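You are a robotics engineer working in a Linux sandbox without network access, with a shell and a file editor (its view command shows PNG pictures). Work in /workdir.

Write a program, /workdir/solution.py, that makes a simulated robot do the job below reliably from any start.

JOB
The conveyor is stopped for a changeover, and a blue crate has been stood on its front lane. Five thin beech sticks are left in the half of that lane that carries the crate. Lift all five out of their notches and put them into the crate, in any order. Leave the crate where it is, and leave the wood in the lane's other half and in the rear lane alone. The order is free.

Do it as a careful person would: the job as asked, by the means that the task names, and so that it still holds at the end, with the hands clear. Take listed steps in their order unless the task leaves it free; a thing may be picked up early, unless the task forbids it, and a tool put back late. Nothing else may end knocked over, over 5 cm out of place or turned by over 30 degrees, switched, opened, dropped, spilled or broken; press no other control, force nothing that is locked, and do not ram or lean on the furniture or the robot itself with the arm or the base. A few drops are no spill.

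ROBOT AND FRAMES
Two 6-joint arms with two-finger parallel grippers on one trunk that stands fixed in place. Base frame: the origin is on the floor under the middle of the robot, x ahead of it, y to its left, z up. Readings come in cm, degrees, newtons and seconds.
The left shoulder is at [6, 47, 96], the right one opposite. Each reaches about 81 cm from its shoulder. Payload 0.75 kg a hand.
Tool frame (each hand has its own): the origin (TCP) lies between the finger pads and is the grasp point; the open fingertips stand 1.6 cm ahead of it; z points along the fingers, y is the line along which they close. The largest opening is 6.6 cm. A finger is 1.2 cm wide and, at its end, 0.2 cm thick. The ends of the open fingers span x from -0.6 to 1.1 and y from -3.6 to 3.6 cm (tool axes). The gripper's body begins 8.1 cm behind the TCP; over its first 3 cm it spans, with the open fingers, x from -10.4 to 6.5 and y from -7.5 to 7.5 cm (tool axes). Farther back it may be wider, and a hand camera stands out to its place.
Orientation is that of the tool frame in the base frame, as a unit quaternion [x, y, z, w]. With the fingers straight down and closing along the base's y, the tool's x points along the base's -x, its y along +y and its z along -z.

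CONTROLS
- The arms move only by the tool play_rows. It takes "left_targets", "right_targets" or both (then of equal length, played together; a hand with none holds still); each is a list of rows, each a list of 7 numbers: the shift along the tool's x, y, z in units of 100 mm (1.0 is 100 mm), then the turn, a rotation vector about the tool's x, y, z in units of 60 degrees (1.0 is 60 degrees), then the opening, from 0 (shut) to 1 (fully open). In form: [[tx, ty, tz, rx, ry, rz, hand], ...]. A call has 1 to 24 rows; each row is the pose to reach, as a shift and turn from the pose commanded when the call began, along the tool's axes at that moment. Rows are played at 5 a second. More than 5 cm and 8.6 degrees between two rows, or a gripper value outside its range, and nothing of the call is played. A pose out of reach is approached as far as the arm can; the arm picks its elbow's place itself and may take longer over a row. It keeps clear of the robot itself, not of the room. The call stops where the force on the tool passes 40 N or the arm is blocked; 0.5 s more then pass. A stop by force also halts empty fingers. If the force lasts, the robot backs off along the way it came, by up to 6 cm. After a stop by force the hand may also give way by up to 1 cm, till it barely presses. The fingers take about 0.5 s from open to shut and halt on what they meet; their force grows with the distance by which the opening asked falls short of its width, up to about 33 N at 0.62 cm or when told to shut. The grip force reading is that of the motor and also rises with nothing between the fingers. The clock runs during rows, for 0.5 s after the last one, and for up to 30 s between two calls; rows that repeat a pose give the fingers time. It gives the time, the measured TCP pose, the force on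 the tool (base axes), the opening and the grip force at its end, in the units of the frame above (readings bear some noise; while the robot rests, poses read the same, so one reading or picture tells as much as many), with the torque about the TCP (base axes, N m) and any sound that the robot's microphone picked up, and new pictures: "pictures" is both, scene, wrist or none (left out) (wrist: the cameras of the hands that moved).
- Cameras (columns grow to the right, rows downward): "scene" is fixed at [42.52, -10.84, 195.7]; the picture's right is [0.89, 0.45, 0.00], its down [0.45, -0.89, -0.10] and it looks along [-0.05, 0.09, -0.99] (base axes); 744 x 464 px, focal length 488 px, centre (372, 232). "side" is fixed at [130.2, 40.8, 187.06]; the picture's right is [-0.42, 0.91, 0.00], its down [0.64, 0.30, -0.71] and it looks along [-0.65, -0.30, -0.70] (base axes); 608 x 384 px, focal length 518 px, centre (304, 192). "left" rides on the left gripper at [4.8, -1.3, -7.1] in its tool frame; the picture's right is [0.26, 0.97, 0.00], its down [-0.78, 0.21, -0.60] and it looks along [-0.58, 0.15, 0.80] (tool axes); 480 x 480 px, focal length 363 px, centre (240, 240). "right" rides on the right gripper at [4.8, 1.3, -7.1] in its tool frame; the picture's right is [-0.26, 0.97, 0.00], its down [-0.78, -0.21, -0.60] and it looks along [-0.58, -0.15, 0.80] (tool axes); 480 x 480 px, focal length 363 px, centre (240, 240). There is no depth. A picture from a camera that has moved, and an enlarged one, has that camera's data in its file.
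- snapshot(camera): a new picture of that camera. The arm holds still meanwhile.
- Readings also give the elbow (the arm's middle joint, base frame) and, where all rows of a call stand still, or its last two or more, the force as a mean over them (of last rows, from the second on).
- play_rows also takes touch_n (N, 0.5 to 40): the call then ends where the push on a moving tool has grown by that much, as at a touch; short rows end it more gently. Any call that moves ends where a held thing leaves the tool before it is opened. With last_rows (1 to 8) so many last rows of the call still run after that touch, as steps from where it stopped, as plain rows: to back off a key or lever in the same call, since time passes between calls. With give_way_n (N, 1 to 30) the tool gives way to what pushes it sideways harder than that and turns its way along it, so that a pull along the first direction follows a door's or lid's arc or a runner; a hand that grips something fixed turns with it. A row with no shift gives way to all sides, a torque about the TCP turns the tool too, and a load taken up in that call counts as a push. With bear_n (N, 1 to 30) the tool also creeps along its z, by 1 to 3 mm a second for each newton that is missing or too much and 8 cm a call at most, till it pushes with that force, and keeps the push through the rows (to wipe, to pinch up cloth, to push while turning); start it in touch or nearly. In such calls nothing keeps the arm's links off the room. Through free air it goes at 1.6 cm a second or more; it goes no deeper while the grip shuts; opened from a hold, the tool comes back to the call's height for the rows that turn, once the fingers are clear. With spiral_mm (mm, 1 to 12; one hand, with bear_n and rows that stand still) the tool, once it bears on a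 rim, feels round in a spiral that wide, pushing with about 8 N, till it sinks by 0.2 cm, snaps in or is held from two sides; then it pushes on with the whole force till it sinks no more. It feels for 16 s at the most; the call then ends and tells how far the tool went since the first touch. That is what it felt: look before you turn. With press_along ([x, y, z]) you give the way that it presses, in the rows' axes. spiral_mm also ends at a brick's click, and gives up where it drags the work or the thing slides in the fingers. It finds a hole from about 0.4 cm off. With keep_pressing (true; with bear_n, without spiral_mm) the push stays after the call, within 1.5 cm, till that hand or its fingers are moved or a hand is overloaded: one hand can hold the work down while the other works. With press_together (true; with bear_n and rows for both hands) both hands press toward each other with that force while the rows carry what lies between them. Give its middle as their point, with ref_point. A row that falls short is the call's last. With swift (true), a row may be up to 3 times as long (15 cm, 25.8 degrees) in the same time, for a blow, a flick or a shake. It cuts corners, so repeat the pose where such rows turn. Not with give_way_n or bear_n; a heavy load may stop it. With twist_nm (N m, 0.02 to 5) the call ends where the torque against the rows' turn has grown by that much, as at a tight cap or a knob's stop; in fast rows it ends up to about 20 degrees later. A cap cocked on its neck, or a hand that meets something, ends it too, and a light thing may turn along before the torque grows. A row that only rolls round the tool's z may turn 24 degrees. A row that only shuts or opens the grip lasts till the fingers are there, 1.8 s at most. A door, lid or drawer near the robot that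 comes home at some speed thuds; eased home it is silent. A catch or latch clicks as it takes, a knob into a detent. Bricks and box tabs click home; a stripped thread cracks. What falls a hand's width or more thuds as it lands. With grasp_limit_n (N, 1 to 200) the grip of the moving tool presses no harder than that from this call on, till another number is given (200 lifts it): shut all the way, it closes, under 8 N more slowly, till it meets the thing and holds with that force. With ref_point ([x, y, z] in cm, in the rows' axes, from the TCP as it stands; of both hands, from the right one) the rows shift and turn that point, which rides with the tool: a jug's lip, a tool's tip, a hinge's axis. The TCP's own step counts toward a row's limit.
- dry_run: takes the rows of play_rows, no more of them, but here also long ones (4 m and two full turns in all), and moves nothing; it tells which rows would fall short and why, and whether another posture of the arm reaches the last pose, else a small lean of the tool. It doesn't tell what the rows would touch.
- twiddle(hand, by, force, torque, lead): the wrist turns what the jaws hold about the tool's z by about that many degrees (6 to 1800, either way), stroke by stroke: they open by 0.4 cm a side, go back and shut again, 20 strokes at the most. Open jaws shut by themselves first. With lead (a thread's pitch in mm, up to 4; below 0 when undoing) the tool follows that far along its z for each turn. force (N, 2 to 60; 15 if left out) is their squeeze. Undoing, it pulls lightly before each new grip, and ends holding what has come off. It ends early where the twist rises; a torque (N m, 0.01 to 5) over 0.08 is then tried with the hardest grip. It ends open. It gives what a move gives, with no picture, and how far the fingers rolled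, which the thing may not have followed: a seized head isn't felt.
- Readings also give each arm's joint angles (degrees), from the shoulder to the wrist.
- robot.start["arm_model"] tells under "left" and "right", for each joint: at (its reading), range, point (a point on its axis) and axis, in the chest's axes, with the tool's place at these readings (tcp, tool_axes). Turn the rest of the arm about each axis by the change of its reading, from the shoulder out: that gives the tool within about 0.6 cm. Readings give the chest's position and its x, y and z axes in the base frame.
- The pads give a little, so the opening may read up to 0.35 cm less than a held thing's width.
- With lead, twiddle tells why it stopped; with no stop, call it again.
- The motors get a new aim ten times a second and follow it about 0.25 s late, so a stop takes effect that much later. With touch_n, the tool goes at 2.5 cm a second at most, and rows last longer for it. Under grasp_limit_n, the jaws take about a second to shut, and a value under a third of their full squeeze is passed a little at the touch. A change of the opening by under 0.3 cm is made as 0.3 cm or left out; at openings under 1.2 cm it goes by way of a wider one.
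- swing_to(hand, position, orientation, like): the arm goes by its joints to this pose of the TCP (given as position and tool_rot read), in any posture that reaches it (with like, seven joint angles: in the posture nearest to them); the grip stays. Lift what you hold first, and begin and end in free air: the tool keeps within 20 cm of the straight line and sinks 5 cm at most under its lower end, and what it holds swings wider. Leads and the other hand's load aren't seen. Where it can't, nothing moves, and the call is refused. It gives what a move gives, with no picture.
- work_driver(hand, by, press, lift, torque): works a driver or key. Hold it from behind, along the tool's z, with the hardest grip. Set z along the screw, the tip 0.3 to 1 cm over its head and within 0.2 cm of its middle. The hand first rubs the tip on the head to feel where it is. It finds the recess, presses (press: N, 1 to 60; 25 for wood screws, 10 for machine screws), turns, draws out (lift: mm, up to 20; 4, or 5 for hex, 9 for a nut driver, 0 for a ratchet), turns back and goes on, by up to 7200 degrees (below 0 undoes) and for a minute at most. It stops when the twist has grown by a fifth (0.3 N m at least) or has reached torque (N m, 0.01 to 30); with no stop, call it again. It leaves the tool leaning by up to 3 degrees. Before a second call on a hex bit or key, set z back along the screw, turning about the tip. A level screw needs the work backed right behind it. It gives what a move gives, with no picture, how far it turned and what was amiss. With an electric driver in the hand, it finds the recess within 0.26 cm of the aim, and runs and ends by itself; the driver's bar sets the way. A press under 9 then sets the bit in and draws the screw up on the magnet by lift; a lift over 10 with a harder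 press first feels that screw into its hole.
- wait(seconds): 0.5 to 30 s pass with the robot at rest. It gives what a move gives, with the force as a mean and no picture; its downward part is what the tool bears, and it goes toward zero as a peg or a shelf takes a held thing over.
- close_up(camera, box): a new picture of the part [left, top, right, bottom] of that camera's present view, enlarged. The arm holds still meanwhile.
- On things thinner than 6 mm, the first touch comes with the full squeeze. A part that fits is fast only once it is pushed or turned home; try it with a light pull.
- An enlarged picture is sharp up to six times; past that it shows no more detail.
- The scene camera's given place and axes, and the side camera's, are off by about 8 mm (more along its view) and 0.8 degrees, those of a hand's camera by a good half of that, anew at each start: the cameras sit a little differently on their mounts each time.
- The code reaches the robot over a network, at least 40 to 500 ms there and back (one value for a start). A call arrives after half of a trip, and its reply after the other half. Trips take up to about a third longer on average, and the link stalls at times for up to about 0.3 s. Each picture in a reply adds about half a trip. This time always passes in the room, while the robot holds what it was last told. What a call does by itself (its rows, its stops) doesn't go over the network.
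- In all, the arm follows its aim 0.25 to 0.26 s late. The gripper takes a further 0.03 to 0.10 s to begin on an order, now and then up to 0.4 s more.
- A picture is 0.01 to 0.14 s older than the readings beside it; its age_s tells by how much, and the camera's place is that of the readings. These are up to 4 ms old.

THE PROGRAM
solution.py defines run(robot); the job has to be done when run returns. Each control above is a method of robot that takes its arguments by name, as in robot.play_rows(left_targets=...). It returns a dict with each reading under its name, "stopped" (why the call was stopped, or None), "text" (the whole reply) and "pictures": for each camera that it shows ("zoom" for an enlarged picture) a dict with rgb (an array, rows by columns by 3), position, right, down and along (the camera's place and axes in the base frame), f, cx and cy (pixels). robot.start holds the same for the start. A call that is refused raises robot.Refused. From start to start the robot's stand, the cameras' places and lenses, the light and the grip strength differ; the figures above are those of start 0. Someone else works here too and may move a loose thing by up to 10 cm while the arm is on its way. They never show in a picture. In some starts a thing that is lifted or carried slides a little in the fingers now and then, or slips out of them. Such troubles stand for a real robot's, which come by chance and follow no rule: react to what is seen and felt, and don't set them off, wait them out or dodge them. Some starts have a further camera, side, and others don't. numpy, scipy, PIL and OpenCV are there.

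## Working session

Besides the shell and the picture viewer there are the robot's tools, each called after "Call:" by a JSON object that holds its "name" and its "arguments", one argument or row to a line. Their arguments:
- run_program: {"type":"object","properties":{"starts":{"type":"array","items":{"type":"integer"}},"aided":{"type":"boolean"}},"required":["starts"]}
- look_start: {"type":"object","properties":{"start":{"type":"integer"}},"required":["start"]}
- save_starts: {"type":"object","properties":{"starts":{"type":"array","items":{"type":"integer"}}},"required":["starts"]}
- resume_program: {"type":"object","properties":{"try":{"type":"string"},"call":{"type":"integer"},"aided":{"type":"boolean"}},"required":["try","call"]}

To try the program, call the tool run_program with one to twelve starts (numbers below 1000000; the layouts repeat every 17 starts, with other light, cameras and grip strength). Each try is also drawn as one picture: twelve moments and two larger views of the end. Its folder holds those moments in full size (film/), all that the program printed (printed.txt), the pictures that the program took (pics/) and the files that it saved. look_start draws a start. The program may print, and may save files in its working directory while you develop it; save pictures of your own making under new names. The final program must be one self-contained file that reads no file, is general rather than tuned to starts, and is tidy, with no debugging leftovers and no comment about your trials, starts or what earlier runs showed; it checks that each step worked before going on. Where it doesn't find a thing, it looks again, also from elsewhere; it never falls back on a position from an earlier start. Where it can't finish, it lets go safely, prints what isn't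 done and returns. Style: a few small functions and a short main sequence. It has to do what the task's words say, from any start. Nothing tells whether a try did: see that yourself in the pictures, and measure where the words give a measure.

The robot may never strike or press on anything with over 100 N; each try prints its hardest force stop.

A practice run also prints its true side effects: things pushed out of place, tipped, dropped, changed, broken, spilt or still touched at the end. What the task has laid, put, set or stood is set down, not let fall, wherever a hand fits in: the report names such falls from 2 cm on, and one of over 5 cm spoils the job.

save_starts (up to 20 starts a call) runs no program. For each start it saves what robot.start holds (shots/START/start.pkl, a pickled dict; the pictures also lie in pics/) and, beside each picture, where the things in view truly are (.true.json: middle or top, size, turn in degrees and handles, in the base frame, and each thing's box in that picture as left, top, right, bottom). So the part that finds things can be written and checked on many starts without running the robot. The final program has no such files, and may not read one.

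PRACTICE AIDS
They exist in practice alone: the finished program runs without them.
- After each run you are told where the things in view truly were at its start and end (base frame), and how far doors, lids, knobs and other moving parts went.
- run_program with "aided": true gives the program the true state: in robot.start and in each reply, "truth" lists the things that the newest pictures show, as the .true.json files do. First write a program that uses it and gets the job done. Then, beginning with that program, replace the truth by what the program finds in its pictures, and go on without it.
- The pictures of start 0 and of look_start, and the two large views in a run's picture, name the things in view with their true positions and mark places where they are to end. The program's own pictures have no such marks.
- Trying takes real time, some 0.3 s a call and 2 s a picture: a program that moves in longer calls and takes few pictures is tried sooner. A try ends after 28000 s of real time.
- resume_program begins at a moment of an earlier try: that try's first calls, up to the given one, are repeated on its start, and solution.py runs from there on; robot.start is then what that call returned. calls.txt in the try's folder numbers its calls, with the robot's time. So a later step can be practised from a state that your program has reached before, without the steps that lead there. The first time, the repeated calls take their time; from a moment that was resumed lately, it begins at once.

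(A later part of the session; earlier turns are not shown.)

```bash
cd /workdir; for s in 3 11; do cat runs/006_start$s/trace.txt | sed 's/the force on the tool changed by as mu/touch/; s/ \[\]$//' | awk '/touch$/{printf " T%s", $4; next} {printf "\n%s", $0}' | cut -c1-260; done
```

```text
crate [[42.0,1.5,73.8],0.0] out [[[49.5,25.1,72.5],0.0,0,45] [[49.6,31.8,72.5],0.0,0,45] [[49.5,38.5,72.5],0.0,0,45] [[49.4,-28.9,72.5],0.0,0,45] [[49.6,-35.6,72.5],0.0,0,45]]
left pitch 12 lean 25.0 gap 18.1 err [0.4,0.0,0.2] w 1.7 1.6
   held hold [-0.1,-0.0,-0.9] yaw -2.0 tilt 60 ext 4.6 w 1.6
   over hold [-0.9,1.1,-1.0] yaw 0.0 tilt 66 ext 4.6 w 1.6 T[40.3,-1.9,91.0] T[40.3,-1.8,91.3]
   landed [-0.1,0.2,14.6] y -3.3 T[40.5,-5.1,77.5] T[40.5,-5.1,77.5]
   shoved [-0.3,-0.3,13.2] [0.1,-0.6,0.8] y -6.6
crate [[42.0,1.5,73.8],0.0] out 4
left pitch 12 lean 25.0 gap 11.4 err [0.3,0.3,0.2] w 1.7 1.7
   held hold [-0.0,0.2,-0.7] yaw -1.0 tilt 61 ext 4.6 w 1.7
   over hold [-0.6,1.1,-0.7] yaw 0.0 tilt 71 ext 4.4 w 1.7 T[40.0,1.2,94.9] T[40.1,1.1,95.1]
   landed [-0.3,0.6,18.4] y -0.4 T[40.5,-4.9,80.7] T[40.7,-5.1,80.7]
   shoved [-0.2,-0.0,17.1] [0.3,-0.6,4.0] y -6.6
crate [[42.0,1.5,73.8],0.0] out 3
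left pitch 12 lean 25.0 gap 4.7 err [0.3,0.4,0.2] w 1.7 1.7
   held hold [-0.2,0.3,-0.7] yaw 0.0 tilt 67 ext 4.8 w 1.7
   over hold [-0.9,1.1,-0.8] yaw -1.0 tilt 78 ext 6.2 w 1.7 T[40.1,1.6,96.0] T[40.2,1.5,96.2]
   landed [-0.2,0.5,19.5] y 0.0 T[40.4,-3.4,97.6]
   shoved [-0.0,0.2,20.8] [0.0,0.1,20.9] y -4.9
crate [[42.0,1.5,73.8],0.0] out 2
right pitch 12 lean 15.0 gap 3.2 err [0.5,0.1,0.4] w 1.6 1.6
   held hold [-0.7,0.1,-1.7] yaw 0.0 tilt 78 ext 4.0 w 1.6
   over hold [-0.4,0.3,-1.5] yaw -1.0 tilt 124 ext 3.9 w 1.6 T[40.2,4.7,94.9] T[40.4,4.6,95.0]
   landed [-0.0,-0.9,18.2] y 3.1 T[40.7,8.1,76.8] T[40.6,8.0,76.8]
   shoved [0.1,0.2,19.0] [0.2,0.5,0.1] y 6.5
crate [[42.0,1.5,73.8],0.0] out 1
right pitch 12 lean 25.0 gap 7.2 err [0.3,0.1,0.2] w 1.8 1.8
   held hold [-0.2,0.2,-1.0] yaw 0.0 tilt 62 ext 4.0 w 1.8
   over hold [0.1,0.4,-0.5] yaw 0.0 tilt 117 ext 4.3 w 1.8 T[40.2,3.6,94.6] T[40.2,3.7,94.7]
   landed [-0.2,-0.8,18.0] y 2.2
   #136 t212 right [40.2,3.6,94.7] w 3.0  [heard: thud]
crate [[42.0,1.5,73.8],0.0] out 0
end [[-10.8 75.9 4.0 180] [-6.5 75.9 2.0 180] [-3.5 76.6 1.0 90] [9.3 76.6 1.0 90] [4.4 75.9 1.0 0]] [[42.0,1.5,73.8],0.0]

crate [[52.0,-3.5,73.8],0.0] out [[[59.5,20.1,72.5],0.0,0,45] [[59.6,26.8,72.5],0.0,0,45] [[59.4,33.6,72.5],0.0,0,45] [[59.4,-33.8,72.5],0.0,0,45] [[59.6,-40.6,72.5],0.0,0,45]]
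left pitch 24 lean 15.0 gap 16.4 err [0.6,0.2,0.2] w 1.7 1.7
   held hold [-0.9,-0.1,-1.1] yaw 1.0 tilt 75 ext 4.4 w 1.7
   over hold [-0.7,-0.5,-1.1] yaw 0.0 tilt 47 ext 3.7 w 1.7 T[50.4,-4.1,95.1] T[50.4,-4.2,95.3]
   landed [-0.0,0.3,18.6] y -0.7
   #21 t31 left [50.5,-4.8,96.3] w 1.7  [left hand out of reach, approached as far as the arm can: row 9 (row 9: the arm ] T[50.4,-4.8,93.0] T[50.4,-4.8,91.4] T[50.3,-4.8,90.8] T[50.4,-4.8,90.5] T[50.3,-4.8,89.8] T[50.2,-4.9,89.2] T[50.3,-4.8,88.6] T[50.4,-4.9
   shoved [0.1,1.2,19.6] [0.0,1.1,11.8] y -1.4
   #31 t44 left [49.7,-4.3,87.8] w 2.9 the force on the tool passed its limit
   #32 t45 left [49.2,-3.6,87.6] w 2.9 the force on the tool passed its limit
crate [[52.0,-3.5,73.8],0.0] out [[[59.5,20.1,72.5],0.0,0,45] [[59.6,26.8,72.5],0.0,0,45] [[22.9,37.1,108.0],0.0,0,117] [[59.4,-33.8,72.5],0.0,0,45] [[59.6,-40.6,72.5],0.0,0,45]]
   #40 t57 left [22.2,37.4,107.7] w 6.6  [heard: thud, thud]
   #42 t61 left [16.4,36.5,117.9] w 6.6  [left hand out of reach, approached as far as the arm can: row 8 (row 8: joint 5 ]
MOVED [[22.9,37.1,108.0],0.0,0,117] [[59.6,26.8,72.5] 0.0 45 3.6]
crate [[52.0,-3.5,73.8],0.0] out [[[59.5,20.1,72.5],0.0,0,45] [[59.6,26.8,72.5],0.0,0,45] [[59.4,-33.8,72.5],0.0,0,45] [[59.6,-40.6,72.5],0.0,0,45]]
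left pitch 24 lean 15.0 gap 9.6 err [0.8,0.4,0.2] w 1.7 1.7
   held hold [-1.0,-0.4,-1.2] yaw 0.0 tilt 78 ext 4.1 w 1.7
   over hold [-0.9,-0.6,-1.0] yaw 0.0 tilt 50 ext 4.7 w 1.7 T[50.5,-4.4,94.5] T[50.4,-4.6,94.7]
   landed [0.0,-0.0,18.0] y -1.0
   #65 t93 left [50.5,-5.3,96.2] w 1.7  [left hand out of reach, approached as far as the arm can: row 10 (row 10: the ar] T[50.5,-5.3,93.7] T[50.5,-5.3,91.8] T[50.4,-5.4,90.2] T[50.6,-5.6,81.2] T[50.6,-5.7,81.3]
   shoved [0.1,0.7,19.5] [0.2,0.3,4.6] y -2.2
crate [[52.0,-3.5,73.8],0.0] out [[[59.5,20.1,72.5],0.0,0,45] [[59.4,-33.8,72.5],0.0,0,45] [[59.6,-40.6,72.5],0.0,0,45]]
left pitch 24 lean 17.5 gap 3.2 err [0.5,0.5,0.1] w 1.8 1.7
   held hold [-0.9,-0.3,-1.1] yaw 1.0 tilt 72 ext 4.4 w 1.7
   over hold [-0.7,-0.5,-0.9] yaw 0.0 tilt 45 ext 3.8 w 1.7 T[50.0,-4.3,94.6] T[50.0,-4.3,94.9]
   landed [-0.4,0.2,18.2] y -0.8
   #97 t143 left [50.5,-5.4,95.6] w 1.7  [left hand out of reach, approached as far as the arm can: row 10 (row 10: the ar] T[50.4,-5.5,92.3] T[50.4,-5.5,92.9]
   shoved [0.1,0.6,19.0] [-0.0,0.5,16.2] y -2.0
   #100 t147 left [50.3,-5.5,92.5] w 2.9  [heard: thud]
   #102 t149 left [48.5,-3.8,95.5] w 2.9 the force on the tool passed its limit
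crate [[52.0,-3.5,73.8],0.0] out [[[59.4,-33.8,72.5],0.0,0,45] [[59.6,-40.6,72.5],0.0,0,45]]
right pitch 12 lean 12.5 gap 3.8 err [0.6,0.0,0.4] w 1.6 1.6
   held hold [-0.5,0.1,-1.5] yaw 0.0 tilt 75 ext 5.4 w 1.6
   over hold [-0.5,0.2,-1.3] yaw -5.0 tilt 117 ext 5.8 w 1.6 T[50.3,-3.9,92.4] T[50.3,-3.6,92.9]
   landed [-0.1,-1.1,16.2] y -0.1 T[50.6,2.4,94.4]
   shoved [0.2,-0.2,17.2] [0.2,-0.1,17.7] y 5.9
   #128 t189 right [50.5,2.4,94.3] w 2.8  [heard: thud]
crate [[52.0,-3.5,73.8],0.0] out [[[59.6,-40.6,72.5],0.0,0,45]]
right pitch 24 lean 15.0 gap 10.0 err [0.8,0.1,0.2] w 1.7 1.7
   held hold [-1.0,0.0,-1.3] yaw 0.0 tilt 75 ext 4.3 w 1.7
   over hold [-1.0,0.1,-1.1] yaw -1.0 tilt 117 ext 4.0 w 1.7 T[50.3,-1.3,94.5] T[50.1,-1.3,94.4]
   landed [-0.3,-1.3,17.7] y 2.2
   #153 t226 right [50.2,-1.4,94.4] w 2.8  [heard: thud]
crate [[52.0,-3.5,73.8],0.0] out
end [[-11.3 76.6 1.0 90] [-6.0 75.9 1.0 180] [31.9 0.9 -51.0 0] [11.3 75.9 2.0 0] [7.9 75.9 2.0 0]] [[52.0,-3.5,73.8],0.0]
```

```bash
cd /workdir; ls; ls dev runs; cat dev/a_head.py dev/b_see.py
```

```text
dev
pics
runs
shots
solution.py
start0
v
dev:
a_head.py
b_see.py
c_plan.py
d_arm.py
dbg.py
lib.py
mont.py
p1.py
p2.py
p3.py
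t_crate.py
t_plan.py

runs:
002_start0
003_start0
004_start0
005_start1
005_start11
005_start2
005_start3
006_start11
006_start3
"""Lift five beech sticks off the conveyor's front lane and lay them in the blue crate.

Lengths are in cm and angles in degrees, in the robot's base frame.
"""
from dataclasses import dataclass

import cv2
import numpy as np
from scipy import ndimage, optimize
from scipy.spatial.transform import Rotation

STICKS = 5
STICK_HALF = np.array([14.0, 1.6, 0.95])    # along, across the wide face, across the narrow face
CRATE_OUTER = np.array([20.0, 15.0])        # half sizes
CRATE_INNER = np.array([18.1, 13.1])
CRATE_HEIGHT = 17.0
CRATE_FLOOR = 1.2                           # inner floor above the crate's foot

SHOULDER = {"left": np.array([6.0, 47.0, 96.0]), "right": np.array([6.0, -47.0, 96.0])}
UPPER_ARM, FOREARM, WRIST_TO_TCP = 30.6, 30.0, 20.0
FULL_OPENING = 6.6
GRASP_DEPTH = 0.2                           # the TCP goes this far past the stick's middle
FLOOR_STEP = 0.25
FLOOR_STRIPS = np.arange(-13.0, 13.1, FLOOR_STEP)
UP = np.array([0.0, 0.0, 1.0])


# ---------------------------------------------------------------- geometry

def turn(axis, degrees):
    """Rotation matrices about a base axis, for one angle or an array of them."""
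    vector = np.multiply.outer(degrees, np.eye(3)["xyz".index(axis)])
    return Rotation.from_rotvec(vector, degrees=True).as_matrix()


def hand_axes(lean=0.0, pitch=0.0, frame=np.eye(3)):
    """Tool axes with the fingers down: the wrist leans toward +y, the fingers pitch toward +x."""
    return frame @ turn("x", -np.asarray(lean, float)) @ turn("y", -pitch) @ np.diag([-1.0, 1.0, -1.0])


@dataclass
class Stick:
    centre: np.ndarray
    yaw: float
    slope: float = 0.0      # the far end lies lower by this angle
    spin: float = 45.0      # the wide face's angle from the level, about the long axis

    @property
    def frame(self):
        return turn("z", self.yaw) @ turn("y", self.slope)

    @property
    def axes(self):
        return self.frame @ turn("x", self.spin)


@dataclass
class Crate:
    foot: np.ndarray        # middle of the underside
    yaw: float

    @property
    def frame(self):
        return turn("z", self.yaw)

    @property
    def rim(self):
        return self.foot[2] + CRATE_HEIGHT

    def local(self, points):
        return (points - self.foot) @ self.frame

    def world(self, points):
        return np.asarray(points) @ self.frame.T + self.foot


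# ---------------------------------------------------------------- seeing

class View:
    """A picture with its camera."""

    def __init__(self, picture, shift=0.0):
        self.rgb = np.asarray(picture["rgb"], np.float32)
        self.position = np.asarray(picture["position"], float) + shift
        self.axes = np.array([picture[name] for name in ("right", "down", "along")], float)
        self.f = float(picture["f"])
        self.middle = np.array([picture["cx"], picture["cy"]], float) - 0.5

    def project(self, points):
        local = (points - self.position) @ self.axes.T
        return self.middle + self.f * local[..., :2] / np.maximum(local[..., 2:], 0.5)

    def on_level(self, pixels, height):
        rays = np.insert((pixels - self.middle) / self.f, 2, 1.0, axis=-1) @ self.axes
        return self.position + rays * (height - self.position[2]) / rays[..., 2:]


def sample(image, pixels, outside=0.0):
    """The image's values at an array of pixel positions."""
    grid = pixels.reshape(-1, pixels.shape[-2], 2).astype(np.float32)
    values = cv2.remap(image, grid, None, cv2.INTER_LINEAR, borderValue=(outside,) * 4)
    return values.reshape(pixels.shape[:-1] + image.shape[2:])


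def ramp(values, low, high):
    return np.clip((values - low) / (high - low), 0, 1)


def blueness(view):
    red, green, blue = np.moveaxis(cv2.GaussianBlur(view.rgb, (0, 0), 0.6), -1, 0)
    return ramp((blue - red) / (blue + 15), 0.15, 0.35) * ramp((blue - green) / (blue + 15), 0.05, 0.17)


def outline_contrast(view, blue, crate, reach):
    """How well the crate's outline runs between blue and not blue, from 0 to 1."""
    corners = np.array([[x, y, z] for x in (-1, 1) for y in (-1, 1) for z in (0, 1)]) * [*CRATE_OUTER, CRATE_HEIGHT]
    hull = cv2.convexHull(view.project(crate.world(corners)).astype(np.float32))[:, 0]
    edges = np.roll(hull, -1, axis=0) - hull
    lengths = np.linalg.norm(edges, axis=1)
    outward = edges[:, ::-1] * [1, -1] / lengths[:, None]
    points = hull[:, None] + np.linspace(0.06, 0.94, 40)[:, None] * edges[:, None]
    contrast = sum(sample(blue, points - step * outward[:, None]) - sample(blue, points + step * outward[:, None])
                   for step in (0.4 * reach, reach))
    return np.average(contrast.mean(axis=1), weights=lengths) / 2


def fit_crate(view, guesses, free_height):
    """The crate's pose that fits the picture best, from the best of some guesses; None if none fits."""
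    blue = blueness(view)

    def crate_at(pose):
        return Crate(np.array([pose[0], pose[1], pose[3] if free_height else guesses[0].foot[2]]), pose[2])

    start = max(guesses, key=lambda crate: outline_contrast(view, blue, crate, 8))
    pose = np.array([*start.foot[:2], start.yaw, start.foot[2]][:4 if free_height else 3])
    for reach in (10, 4, 1.5):
        blurred = cv2.GaussianBlur(blue, (0, 0), reach / 2.5)
        simplex = pose + np.vstack([np.zeros(len(pose)), np.diag([1, 1, 2, 3][:len(pose)]) * reach / 6])
        pose = optimize.minimize(lambda p: -outline_contrast(view, blurred, crate_at(p), reach), pose,
                                 method="Nelder-Mead", options=dict(initial_simplex=simplex, xatol=0.02)).x
    return crate_at(pose) if outline_contrast(view, blue, crate_at(pose), 4) > 0.35 else None


def find_crate(view):
    """The crate's pose from the largest blue patch; its known size gives its height."""
    mask = cv2.morphologyEx((blueness(view) > 0.6).astype(np.uint8), cv2.MORPH_OPEN, np.ones((3, 3)))
    labels, count = ndimage.label(mask)
    if count == 0:
        return None
    patch = np.argwhere(labels == 1 + np.argmax(np.bincount(labels.ravel())[1:]))[:, ::-1].astype(float)
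    guesses = []
    for rim in np.arange(60.0, 120.0, 3.0):
        middle, size, yaw = cv2.minAreaRect(view.on_level(patch, rim)[:, :2].astype(np.float32))
        yaw = (yaw + 90 * (size[0] < size[1]) + 90) % 180 - 90
        guesses += [Crate(np.array([middle[0] + dx, middle[1] + dy, rim - CRATE_HEIGHT]), yaw)
                    for dx in (-1.5, 0, 1.5) for dy in (-3, -1.5, 0, 1.5, 3)]
    return fit_crate(view, guesses, free_height=True)


def follow_crate(view, crate):
    """Find the crate again near where it was, though an arm may hide a part of it."""
    shifts = np.arange(-12.0, 12.1, 2.0)
    guesses = [Crate(crate.foot + [dx, dy, 0], crate.yaw + yaw)
               for dx in shifts for dy in shifts for yaw in (-20, -10, 0, 10, 20) if np.hypot(dx, dy) <= 12]
    return fit_crate(view, guesses, free_height=False)


def wood_in_crate(view, crate):
    """Which strips of the crate's floor have wood on them."""
    warm = ramp((view.rgb[..., 0] - view.rgb[..., 2]) / (view.rgb[..., 2] + 15), -0.2, 0.0)
    floor = np.stack(np.meshgrid(np.arange(-17.5, 17.6, FLOOR_STEP), FLOOR_STRIPS, [CRATE_FLOOR]), axis=-1)[:, :, 0]
    seen = np.min([sample(warm, view.project(crate.world(floor + lift * UP))) for lift in (0.3, 1.7)], axis=0)
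    long_runs = ndimage.binary_opening(seen > 0.5, np.ones((3, int(6 / FLOOR_STEP))))
    return long_runs.mean(axis=1) > 0.3
```

```bash
cd /workdir; cat dev/c_plan.py dev/d_arm.py dev/dbg.py dev/p3.py
```

```text
# ---------------------------------------------------------------- planning

def box_distance(points, half):
    """Signed distance to a box that is centred on the origin."""
    beyond = np.abs(points) - half
    return np.linalg.norm(np.maximum(beyond, 0), axis=-1) + np.minimum(beyond.max(axis=-1), 0)


def wall_distance(points, crate):
    local = crate.local(points)
    ring = np.maximum(box_distance(local[..., :2], CRATE_OUTER), -box_distance(local[..., :2], CRATE_INNER))
    above = local[..., 2] - CRATE_HEIGHT
    return np.where(above > 0, np.hypot(np.maximum(ring, 0), above), ring)


def stick_distance(points, stick):
    return box_distance((points - stick.centre) @ stick.axes, STICK_HALF)


def finger_points(opening):
    """Points on the fingers' outer faces, in the tool frame."""
    return np.array([[0, side * (opening / 2 + 0.2 + 0.35 * (1.6 - z)), z]
                     for side in (-1, 1) for z in (1.6, 0.6, -0.4, -1.4, -2.6, -4.0, -6.0)])


BODY_POINTS = np.array([[x, side * y, z] for side in (-1, 1) for x, y, z in (
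    (3.5, 7.5, -8.1), (-3.5, 7.5, -8.1), (3.5, 7.5, -11.1), (-3.5, 7.5, -11.1), (6.5, 3.0, -6.0),
    (6.5, 3.0, -11.1), (-10.4, 3.5, -8.1), (-10.4, 3.5, -13.0), (4.0, 4.0, -14.5), (-4.0, 4.0, -14.5))])


def placed(points, tcp, axes):
    """Tool-frame points in the base frame, for any array of poses."""
    return tcp[..., None, :] + points @ np.swapaxes(axes, -1, -2)


def stretch(side, tcp, axes):
    """Distance from the shoulder to the wrist."""
    return np.linalg.norm(tcp - WRIST_TO_TCP * axes[..., 2] - SHOULDER[side], axis=-1)


def forearm_points(side, tcp, axes):
    """Points on the forearm's axis, with the elbow up."""
    wrist = tcp - WRIST_TO_TCP * axes[..., 2]
    chord = wrist - SHOULDER[side]
    length = np.linalg.norm(chord, axis=-1, keepdims=True)
    rise = UP - chord * chord[..., 2:] / length ** 2
    rise /= np.linalg.norm(rise, axis=-1, keepdims=True)
    elbow = SHOULDER[side] + chord / 2 + rise * np.sqrt(np.maximum(FOREARM ** 2 - length ** 2 / 4, 0))
    return wrist[..., None, :] + np.linspace(0, 0.8, 9)[:, None] * (elbow - wrist)[..., None, :]


def crate_gap(side, tcp, axes, opening, crate):
    """The least room between the crate's walls and the hand or forearm."""
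    hand = placed(np.vstack([BODY_POINTS, finger_points(opening)]), tcp, axes)
    return np.minimum(wall_distance(hand, crate).min(axis=-1),
                      wall_distance(forearm_points(side, tcp, axes), crate).min(axis=-1) - 2.8)


def shortfall(gap, wanted):
    return np.maximum(wanted - gap, 0) ** 2


def reach_cost(side, tcp, axes):
    length = stretch(side, tcp, axes)
    return 0.1 * shortfall(-length, -56.0) + 100 * shortfall(-length, -59.3)


def grasp_pose(stick, lean, pitch):
    axes = hand_axes(lean, pitch, stick.frame)
    return stick.centre + GRASP_DEPTH * axes[..., 2], axes


def choose_lean(side, stick, pitch, crate, others):
    """The lean that meets the stick's faces best while the hand stays clear; also its least gap."""
    leans = np.arange(-45.0, 46.0, 2.5)
    tcp, axes = grasp_pose(stick, leans, pitch)
    off_wide_faces = np.abs((leans + stick.spin) % 180 - 90)
    cost = np.minimum((off_wide_faces / 25) ** 2, 0.3 + ((90 - off_wide_faces) / 15) ** 2)
    cost = np.minimum(cost, 3.5) + (leans / 27) ** 2 + reach_cost(side, tcp, axes)
    gap = np.min([crate_gap(side, tcp - back * axes[..., 2], axes, FULL_OPENING, crate)
                  for back in (0, 4, 8)], axis=0)
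    cost += shortfall(gap, 3.5) + 10 * shortfall(gap, 1.5)
    hand = placed(np.vstack([BODY_POINTS, finger_points(FULL_OPENING - 1)]), tcp, axes)
    cost += shortfall(hand[:, :len(BODY_POINTS), 2].min(axis=-1) - crate.foot[2], 1.0)
    for other in others:
        cost += 2 * shortfall(stick_distance(hand, other).min(axis=-1), 0.8)
    best = np.argmin(cost)
    return leans[best], gap[best]


def floor_gap(offsets, wood):
    """Signed distance across the crate from the wood that lies in it."""
    if not wood.any():
        return np.full(np.shape(offsets), 20.0)
    distance = (ndimage.distance_transform_edt(~wood) - ndimage.distance_transform_edt(wood)) * FLOOR_STEP
    return np.interp(offsets, FLOOR_STRIPS, distance)


@dataclass
class Descent:
    path: list          # poses from over the crate down to its floor
    shove: tuple        # where the stick is then slid to along the floor, to leave room for the next
    cost: float


def plan_descent(side, crate, wood, laid, pitch, hold):
    """Choose a free strip of the floor and the hand's lean at each level, for reach and for room.

    `hold` is the held stick's middle in the tool frame.
    """
    offsets, leans = np.arange(-10.0, 10.1, 0.5), np.arange(-50.0, 51.0, 2.5)
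    heights = CRATE_FLOOR + np.array([1.7, 5.5, 9.5, 13.5, 17.5, 21.5, 26.0])
    axes = np.broadcast_to(hand_axes(leans, pitch, crate.frame), (len(offsets), len(leans), 3, 3))
    rows, columns = np.indices(axes.shape[:2])
    away = (-1 if side == "left" else 1) * offsets[:, None]
    tcps = [crate.world([[-1.6, y, height] for y in offsets])[:, None] - axes @ hold for height in heights]
    gaps = [crate_gap(side, tcp, axes, 2.5, crate) for tcp in tcps]
    strain = [reach_cost(side, tcp, axes) + shortfall(gap, 3.3) + 10 * shortfall(gap, 2.0)
              for tcp, gap in zip(tcps, gaps)]

    hand = crate.local(placed(np.vstack([BODY_POINTS, finger_points(2.2)]), tcps[0], axes))
    over_floor = hand[..., 2] - CRATE_FLOOR
    strain[0] += (leans / 30) ** 2 + shortfall(-np.abs(leans) / 2.5, -9)
    strain[0] += 3 * shortfall(over_floor[..., :len(BODY_POINTS)].min(axis=-1), 1.5)
    beside_wood = np.maximum(floor_gap(hand[..., 1], wood), over_floor - 2 * STICK_HALF[1]).min(axis=-1)
    totals = [strain[0] - 0.1 * away + 5 * shortfall(beside_wood, 0.9)
              + 5 * shortfall(floor_gap(offsets, wood), 2.5)[:, None]]
    step_cost = 0.02 * np.hypot(*np.mgrid[-4:5, -4:5]) ** 2
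    for level in strain[1:]:
        totals.append(level + ndimage.grey_erosion(totals[-1], structure=-step_cost, mode="nearest"))

    cell, path = np.unravel_index(np.argmin(totals[-1]), rows.shape), []
    for total, tcp in zip(totals[::-1], tcps[::-1]):
        down, across = np.abs(rows - cell[0]), np.abs(columns - cell[1])
        onward = np.where(np.maximum(down, across) <= 4, total + 0.02 * (down ** 2 + across ** 2), np.inf)
        cell = np.unravel_index(np.argmin(onward), rows.shape)
        path.append((tcp[cell], axes[cell]))

    ahead = np.sign(away[-1, 0]) * FLOOR_STRIPS > away[cell[0], 0]
    room = CRATE_INNER[1] - 3.6 - min(1.5 * FLOOR_STEP * np.count_nonzero(wood & ahead), 3.3 * laid)
    if laid >= STICKS - 1:
        room = -np.inf
    allowed = (away >= away[cell[0], 0]) & (away <= max(room, away[cell[0], 0]))
    end = np.unravel_index(np.argmin(np.where(allowed, strain[0] - 0.8 * away, np.inf)), rows.shape)
    return Descent(path, (tcps[0][end], axes[end]), totals[-1].min() + strain[0][end] - 0.8 * away[end[0], 0])


# ---------------------------------------------------------------- moving

class Arm:
    """One arm. It keeps track of the commanded pose, from which the rows are reckoned."""

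    def __init__(self, robot, side):
        self.robot, self.side = robot, side
        self.reply = robot.start
        self.opening = FULL_OPENING
        self.aim = self.pose

    @property
    def pose(self):
        return (np.array(self.reply[f"{self.side}_position"], float),
                Rotation.from_quat(self.reply[f"{self.side}_tool_rot"]).as_matrix())

    @property
    def width(self):
        return self.reply[f"{self.side}_gripper_width"]

    @property
    def holding(self):
        return self.opening == 0 and self.width > 0.8

    def look(self):
        return View(self.robot.snapshot(camera=self.side)["pictures"][self.side])

    def play(self, poses, **options):
        """Play up to 24 poses as rows; False if the call was stopped."""
        position, axes = self.aim
        rows = [[*((to - position) @ axes / 10), *(Rotation.from_matrix(axes.T @ turned).as_rotvec(degrees=True) / 60),
                 self.opening / FULL_OPENING] for to, turned in poses]
        self.reply = self.robot.play_rows(**{f"{self.side}_targets": np.array(rows).tolist()}, **options)
        self.aim = poses[-1]
        if self.reply["stopped"] or np.linalg.norm(self.pose[0] - self.aim[0]) > 3.5:
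            self.aim = self.pose
        return not self.reply["stopped"]

    def move(self, *poses, step=3.0, **options):
        """Go through the poses in straight lines of `step` cm a row; False if stopped on the way."""
        rows = []
        for (start, start_axes), (end, end_axes) in zip((self.aim,) + poses, poses):
            swing = Rotation.from_matrix(start_axes.T @ end_axes).as_rotvec(degrees=True)
            count = int(np.ceil(max(np.linalg.norm(end - start) / step, np.linalg.norm(swing) / min(6, 4 * step), 1)))
            rows += [(start + (end - start) * part, start_axes @ Rotation.from_rotvec(swing * part, degrees=True).as_matrix())
                     for part in np.arange(1, count + 1) / count]
        return all(self.play(rows[first:first + 24], **options) for first in range(0, len(rows), 24))

    def corrected(self, pose):
        """The command that brings the tool to a pose, if it keeps trailing its command as it does now."""
        (aim, aim_axes), (position, axes) = self.aim, self.pose
        return pose[0] + aim - position, aim_axes @ axes.T @ pose[1]

    def insist(self, *poses, step=3.0):
        """Move through free air, going on after a stop."""
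        return all(any(self.move(pose, step=step) for _ in range(3)) for pose in poses)

    def feel_down(self, path):
        """Follow a downward path till the tool bears on something; a stop that friction caused is passed."""
        for _ in range(8):
            before = self.pose[0][2]
            rest = [pose for pose in path[:-1] if pose[0][2] < self.aim[0][2] - 1.0] + path[-1:]
            if self.move(*rest, step=0.5, touch_n=8) or before - self.pose[0][2] < 0.25:
                return

    def grip(self, opening):
        self.opening = min(opening, FULL_OPENING)
        self.play([self.aim] * 2)

    def rise_to(self, height):
        position, axes = self.aim
        return position[2] >= height or self.insist((np.array([*position[:2], height]), axes))

    def park(self):
        """Stand back beside the shoulder, out of the scene camera's way."""
        self.insist((SHOULDER[self.side] * [1, 0.8, 1] + [16, 0, 12], hand_axes()), step=4.0)
        self.aim = self.pose


# ---- development only
import pickle, io
_LOG = []; _TXT = open('trace.txt', 'w')
def note(*a):
    def f(x):
        if isinstance(x, (Stick, Crate)): return str([np.round(v, 1).tolist() for v in vars(x).values()]).replace(', ', ',')
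        if isinstance(x, (np.ndarray, float, np.floating)): return str(np.round(x, 1).tolist()).replace(', ', ',')
        if isinstance(x, (list, tuple)): return '[' + ' '.join(f(y) for y in x) + ']'
        return str(x)
    _TXT.write(' '.join(f(x) for x in a) + '\n'); _TXT.flush()
class Spy:
    def __init__(s, robot): s._r = robot; s.start = robot.start; s.Refused = robot.Refused; s.n = 0; s.tag = ''; s.truth = robot.start.get('truth')
    def __getattr__(s, name):
        fn = getattr(s._r, name)
        def call(**kw):
            r = fn(**kw); s.n += 1
            if r.get('pictures'):
                _LOG.append(dict(r, n=s.n, tag=s.tag)); s.truth = r.get('truth')
            if name == 'play_rows':
                side = 'left' if 'left_targets' in kw else 'right'
                extra = [k for k in r['text'].split('\n') if 'heard' in k or 'reach' in k or 'short' in k]
                if r['stopped'] or extra: note('   #%d t%.0f' % (s.n, r['time_s']), side, np.array(r[side + '_position']), 'w', r[side + '_gripper_width'], (r['stopped'] or '').split('): ')[-1][:38], [e[:80] for e in extra])
            return r
        return call
def dump():
    pickle.dump(_LOG, open('log.pkl', 'wb'))
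def true_sticks(T):
    out = []
    for t in T or []:
        if 'stretcher' in t['name']:
            a = np.radians(t['tilt']); ext = t['foot_top_z'][1] - t['foot_top_z'][0]
            out.append((np.array(t['centre']), t['yaw'], t['tilt'], ext))
    return out
def run(robot):
    robot = Spy(robot)
    try: main(robot)
    finally: dump()
def main(robot):
    arms = {s: Arm(robot, s) for s in SHOULDER}
    for a in arms.values(): a.park()
    def scene(tag):
        robot.tag = tag
        v = View(robot.snapshot(camera='scene')['pictures']['scene'])
        g = [t for t in robot.truth if t['name'] == 'good crate'][0]
        return v, Crate(np.array(g['top']) - [0, 0, 1.2], g['yaw']), [Stick(c, y, 0, t) for c, y, t, e in true_sticks(robot.truth)]
    def near(c): return min(true_sticks(robot.truth) or [(np.zeros(3),)], key=lambda s: np.linalg.norm(s[0] - c))
    v, crate, sticks = scene('scene'); seen = find_crate(v)
    for it in range(9):
        if it: v, crate, sticks = scene('scene'); seen = follow_crate(v, seen)
        out = [s for s in sticks if np.any(np.abs(crate.local(s.centre)[:2]) > CRATE_OUTER) and s.centre[2] > 60]
        note('crate', crate, 'out', out if it == 0 or len(out) > 5 - it else len(out))
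        if not out: break
        stick = max(out, key=lambda s: s.centre[1]); others = [s for s in out if s is not stick]
        side = 'left' if stick.centre[1] > crate.foot[1] else 'right'; a = arms[side]
        wood = wood_in_crate(v, seen); laid = 5 - len(out)
        pitch = min((12, 18, 24), key=lambda p: plan_descent(side, crate, wood, laid, p, np.zeros(3)).cost + p / 12)
        lean, gap = choose_lean(side, stick, pitch, crate, others)
        tcp, axes = grasp_pose(stick, lean, pitch)
        hover = tcp - 5 * axes[:, 2]; look = hover + [-4, 0, 11]
        a.grip(6.6)
        a.insist((np.array([*look[:2], crate.rim + 8]), hand_axes(lean, 0, stick.frame)), (look, hand_axes(lean, 0, stick.frame)))
        robot.tag = 'look'; a.look()
        a.move((hover, axes), step=2)
        robot.tag = 'hover'; a.look()
        if np.linalg.norm(near(stick.centre)[0] - stick.centre) > 0.5:
            note('MOVED', stick, near(stick.centre)); a.rise_to(crate.rim + 8); a.park(); continue
        a.move(a.corrected((tcp, axes)), step=1)
        e = (a.pose[0] - tcp) @ axes
        a.grip(0); w0 = a.width
        p, R = a.aim
        ok = a.move((p + [0, 0, 5], R), step=1) and a.move((np.array([p[0] - 1.5, p[1], crate.rim + 10]), R))
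        note(side, 'pitch', pitch, 'lean', lean, 'gap', gap, 'err', e, 'w', w0, a.width)
        def held(tag):
            robot.tag = tag; a.look(); c, y, t, ext = near(a.pose[0])
            note('  ', tag, 'hold', (c - a.pose[0]) @ a.pose[1], 'yaw', y, 'tilt', t, 'ext', ext, 'w', a.width)
        if a.holding:
            held('held')
            d = plan_descent(side, crate, wood, laid, pitch, np.zeros(3))
            a.move(d.path[0])
        if a.holding:
            held('over'); v, c2, _ = scene('sceneover')
            if np.linalg.norm(c2.foot - crate.foot) > 0.5:
                note('CRATE MOVED', c2); crate = c2; d = plan_descent(side, crate, wood, laid, pitch, np.zeros(3)); a.move(d.path[0])
            a.move(d.path[1], step=1.5)
            path = [a.corrected(q) for q in d.path[2:]]
            path.append((path[-1][0] - [0, 0, 2.5], path[-1][1]))
            a.feel_down(path)
            note('   landed', a.pose[0] - d.path[-1][0], 'y', crate.local(a.pose[0])[1])
            if a.holding and np.linalg.norm(d.shove[0] - d.path[-1][0]) > 0.8:
                z = a.pose[0][2]
                a.aim = a.aim
                up = np.array([0, 0, z - d.path[-1][0][2] + 0.8])
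                a.move((d.path[-1][0] + up, d.path[-1][1]), (d.shove[0] + up, d.shove[1]), step=0.7)
                z1 = a.pose[0] - d.shove[0]
                a.feel_down([(d.shove[0] - [0, 0, 2.5], d.shove[1])])
                note('   shoved', z1, a.pose[0] - d.shove[0], 'y', crate.local(a.pose[0])[1])
            if it == 2 and 'side' in robot.start['pictures']: robot.tag = 'side'; robot.snapshot(camera='side')
            a.grip(a.width + 1.2)
            p, R = a.aim
            a.insist((p - 5 * R[:, 2], R), step=1.5); a.insist(*d.path[-4::-1])
        else: note('   LOST')
        a.rise_to(crate.rim + 8); a.park()
    note('end', [(round(s.centre[1] - crate.foot[1], 1), s.centre[2], s.yaw, s.spin) for s in sticks], crate)
```

```bash
cd /workdir; ls runs/006_start3 runs/006_start3/pics | head -80; cat runs/006_start3/trace.txt; cat dev/mont.py; ls shots/3 shots/3/pics
```

```text
runs/006_start3:
calls.txt
film
film.png
log.pkl
pics
printed.txt
solution.py
trace.txt

runs/006_start3/pics:
000_left.json
000_left.png
000_right.json
000_right.png
000_scene.json
000_scene.png
000_side.json
000_side.png
003_scene.json
003_scene.png
008_left.json
008_left.png
010_left.json
010_left.png
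016_left.json
016_left.png
019_left.json
019_left.png
020_scene.json
020_scene.png
039_scene.json
039_scene.png
044_left.json
044_left.png
046_left.json
046_left.png
052_left.json
052_left.png
055_left.json
055_left.png
056_scene.json
056_scene.png
075_scene.json
075_scene.png
080_left.json
080_left.png
082_left.json
082_left.png
088_left.json
088_left.png
091_left.json
091_left.png
092_scene.json
092_scene.png
099_side.json
099_side.png
108_scene.json
108_scene.png
112_right.json
112_right.png
115_right.json
115_right.png
121_right.json
121_right.png
123_right.json
123_right.png
124_scene.json
124_scene.png
141_scene.json
141_scene.png
145_right.json
145_right.png
147_right.json
147_right.png
153_right.json
153_right.png
155_right.json
155_right.png
156_scene.json
crate [[42.0,1.5,73.8],0.0] out [[[49.5,25.1,72.5],0.0,0,45] [[49.6,31.8,72.5],0.0,0,45] [[49.5,38.5,72.5],0.0,0,45] [[49.4,-28.9,72.5],0.0,0,45] [[49.6,-35.6,72.5],0.0,0,45]]
left pitch 12 lean 25.0 gap 18.1 err [0.4,0.0,0.2] w 1.7 1.6
   held hold [-0.1,-0.0,-0.9] yaw -2.0 tilt 60 ext 4.6 w 1.6
   over hold [-0.9,1.1,-1.0] yaw 0.0 tilt 66 ext 4.6 w 1.6
   #19 t29 left [40.3,-1.9,91.0] w 1.6 the force on the tool changed by as mu []
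   #20 t30 left [40.3,-1.8,91.3] w 1.6 the force on the tool changed by as mu []
   landed [-0.1,0.2,14.6] y -3.3
   #23 t40 left [40.5,-5.1,77.5] w 1.6 the force on the tool changed by as mu []
   #24 t42 left [40.5,-5.1,77.5] w 1.6 the force on the tool changed by as mu []
   shoved [-0.3,-0.3,13.2] [0.1,-0.6,0.8] y -6.6
crate [[42.0,1.5,73.8],0.0] out 4
left pitch 12 lean 25.0 gap 11.4 err [0.3,0.3,0.2] w 1.7 1.7
   held hold [-0.0,0.2,-0.7] yaw -1.0 tilt 61 ext 4.6 w 1.7
   over hold [-0.6,1.1,-0.7] yaw 0.0 tilt 71 ext 4.4 w 1.7
   #48 t75 left [40.0,1.2,94.9] w 1.7 the force on the tool changed by as mu []
   #49 t76 left [40.1,1.1,95.1] w 1.7 the force on the tool changed by as mu []
   landed [-0.3,0.6,18.4] y -0.4
   #52 t87 left [40.5,-4.9,80.7] w 1.7 the force on the tool changed by as mu []
   #53 t89 left [40.7,-5.1,80.7] w 1.7 the force on the tool changed by as mu []
   shoved [-0.2,-0.0,17.1] [0.3,-0.6,4.0] y -6.6
crate [[42.0,1.5,73.8],0.0] out 3
left pitch 12 lean 25.0 gap 4.7 err [0.3,0.4,0.2] w 1.7 1.7
   held hold [-0.2,0.3,-0.7] yaw 0.0 tilt 67 ext 4.8 w 1.7
   over hold [-0.9,1.1,-0.8] yaw -1.0 tilt 78 ext 6.2 w 1.7
   #77 t121 left [40.1,1.6,96.0] w 1.7 the force on the tool changed by as mu []
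   #78 t122 left [40.2,1.5,96.2] w 1.7 the force on the tool changed by as mu []
   landed [-0.2,0.5,19.5] y 0.0
   #80 t126 left [40.4,-3.4,97.6] w 1.7 the force on the tool changed by as mu []
   shoved [-0.0,0.2,20.8] [0.0,0.1,20.9] y -4.9
crate [[42.0,1.5,73.8],0.0] out 2
right pitch 12 lean 15.0 gap 3.2 err [0.5,0.1,0.4] w 1.6 1.6
   held hold [-0.7,0.1,-1.7] yaw 0.0 tilt 78 ext 4.0 w 1.6
   over hold [-0.4,0.3,-1.5] yaw -1.0 tilt 124 ext 3.9 w 1.6
   #105 t159 right [40.2,4.7,94.9] w 1.6 the force on the tool changed by as mu []
   #106 t160 right [40.4,4.6,95.0] w 1.6 the force on the tool changed by as mu []
   landed [-0.0,-0.9,18.2] y 3.1
   #109 t172 right [40.7,8.1,76.8] w 1.6 the force on the tool changed by as mu []
   #110 t174 right [40.6,8.0,76.8] w 1.6 the force on the tool changed by as mu []
   shoved [0.1,0.2,19.0] [0.2,0.5,0.1] y 6.5
crate [[42.0,1.5,73.8],0.0] out 1
right pitch 12 lean 25.0 gap 7.2 err [0.3,0.1,0.2] w 1.8 1.8
   held hold [-0.2,0.2,-1.0] yaw 0.0 tilt 62 ext 4.0 w 1.8
   over hold [0.1,0.4,-0.5] yaw 0.0 tilt 117 ext 4.3 w 1.8
   #134 t210 right [40.2,3.6,94.6] w 1.8 the force on the tool changed by as mu []
   #135 t211 right [40.2,3.7,94.7] w 1.8 the force on the tool changed by as mu []
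   landed [-0.2,-0.8,18.0] y 2.2
   #136 t212 right [40.2,3.6,94.7] w 3.0  [heard: thud]
crate [[42.0,1.5,73.8],0.0] out 0
end [[-10.8 75.9 4.0 180] [-6.5 75.9 2.0 180] [-3.5 76.6 1.0 90] [9.3 76.6 1.0 90] [4.4 75.9 1.0 0]] [[42.0,1.5,73.8],0.0]
import sys
from PIL import Image, ImageDraw
def mont(files, out, cols=3, w=None):
    ims=[Image.open(f).convert('RGB') if isinstance(f,str) else Image.fromarray(f) for f in files]
    if w: ims=[i.resize((w,int(i.height*w/i.width)),Image.LANCZOS) for i in ims]
    W=max(i.width for i in ims); H=max(i.height for i in ims)
    M=Image.new('RGB',(W*cols,H*((len(ims)+cols-1)//cols)))
    for j,i in enumerate(ims):
        if isinstance(files[j],str): ImageDraw.Draw(i).text((3,3),files[j].split('/')[-1],fill=(255,0,255))
        M.paste(i,((j%cols)*W,(j//cols)*H))
    M.save(out)
if __name__=='__main__':
    mont(sys.argv[4:], sys.argv[1], int(sys.argv[2]), int(sys.argv[3]) or None)
shots/3:
pics
start.pkl

shots/3/pics:
000_left.json
000_left.png
000_left.true.json
000_right.json
000_right.png
000_right.true.json
000_scene.json
000_scene.png
000_scene.true.json
000_side.json
000_side.png
000_side.true.json
```

View /workdir/start0/pics/000_scene.png

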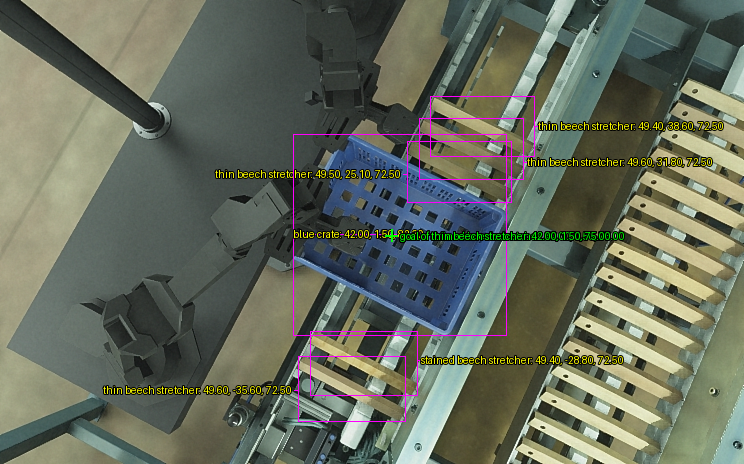

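View /workdir/start0/pics/000_side.png

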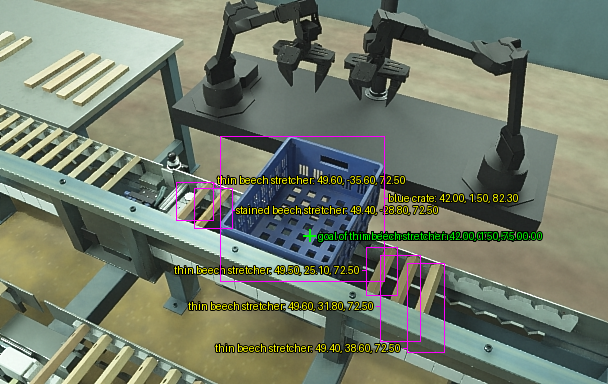

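```bash
cd /workdir; R=runs/006_start3/pics; python3 dev/mont.py v/a.png 4 400 $R/008_left.png $R/010_left.png $R/016_left.png $R/019_left.png $R/080_left.png $R/082_left.png $R/088_left.png $R/091_left.png $R/112_right.png $R/115_right.png $R/121_right.png $R/123_right.png; cat shots/3/pics/000_scene.true.json | head -c 2500
```

```text
{"time_s": 0.0, "things": [{"name": "thin beech stretcher", "centre": [49.5, 25.1, 72.5], "size": [28.0, 3.2, 1.9], "yaw": 0.0, "tilt": 45, "foot_top_z": [70.7, 74.3], "box": [471, 221, 516, 359]}, {"name": "good crate", "top": [42.0, 1.5, 75.0], "size": [36.2, 26.2], "yaw": 0.0}, {"name": "thin beech stretcher", "centre": [49.6, 31.8, 72.5], "size": [28.0, 3.2, 1.9], "yaw": 0.0, "tilt": 45, "foot_top_z": [70.7, 74.3], "box": [502, 216, 549, 354]}, {"name": "thin beech stretcher", "centre": [49.5, 38.5, 72.5], "size": [28.0, 3.2, 1.9], "yaw": 0.0, "tilt": 45, "foot_top_z": [70.7, 74.3], "box": [533, 210, 581, 347]}, {"name": "stained beech stretcher", "centre": [49.4, -28.9, 72.5], "size": [28.0, 3.2, 1.9], "yaw": 0.0, "tilt": 45, "foot_top_z": [70.7, 74.3], "box": [215, 265, 250, 406]}, {"name": "thin beech stretcher", "centre": [49.6, -35.6, 72.5], "size": [28.0, 3.2, 1.9], "yaw": 0.0, "tilt": 45, "foot_top_z": [70.7, 74.3], "box": [183, 272, 216, 413]}, {"name": "blue crate", "centre": [42.0, 1.5, 82.3], "size": [40.0, 30.0, 17.0], "yaw": 0.0, "tilt": 0, "foot_top_z": [73.8, 90.8], "handles": [[22.5, 1.5, 89.3], [61.5, 1.5, 89.3]], "box": [280, 143, 478, 391]}]}
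```

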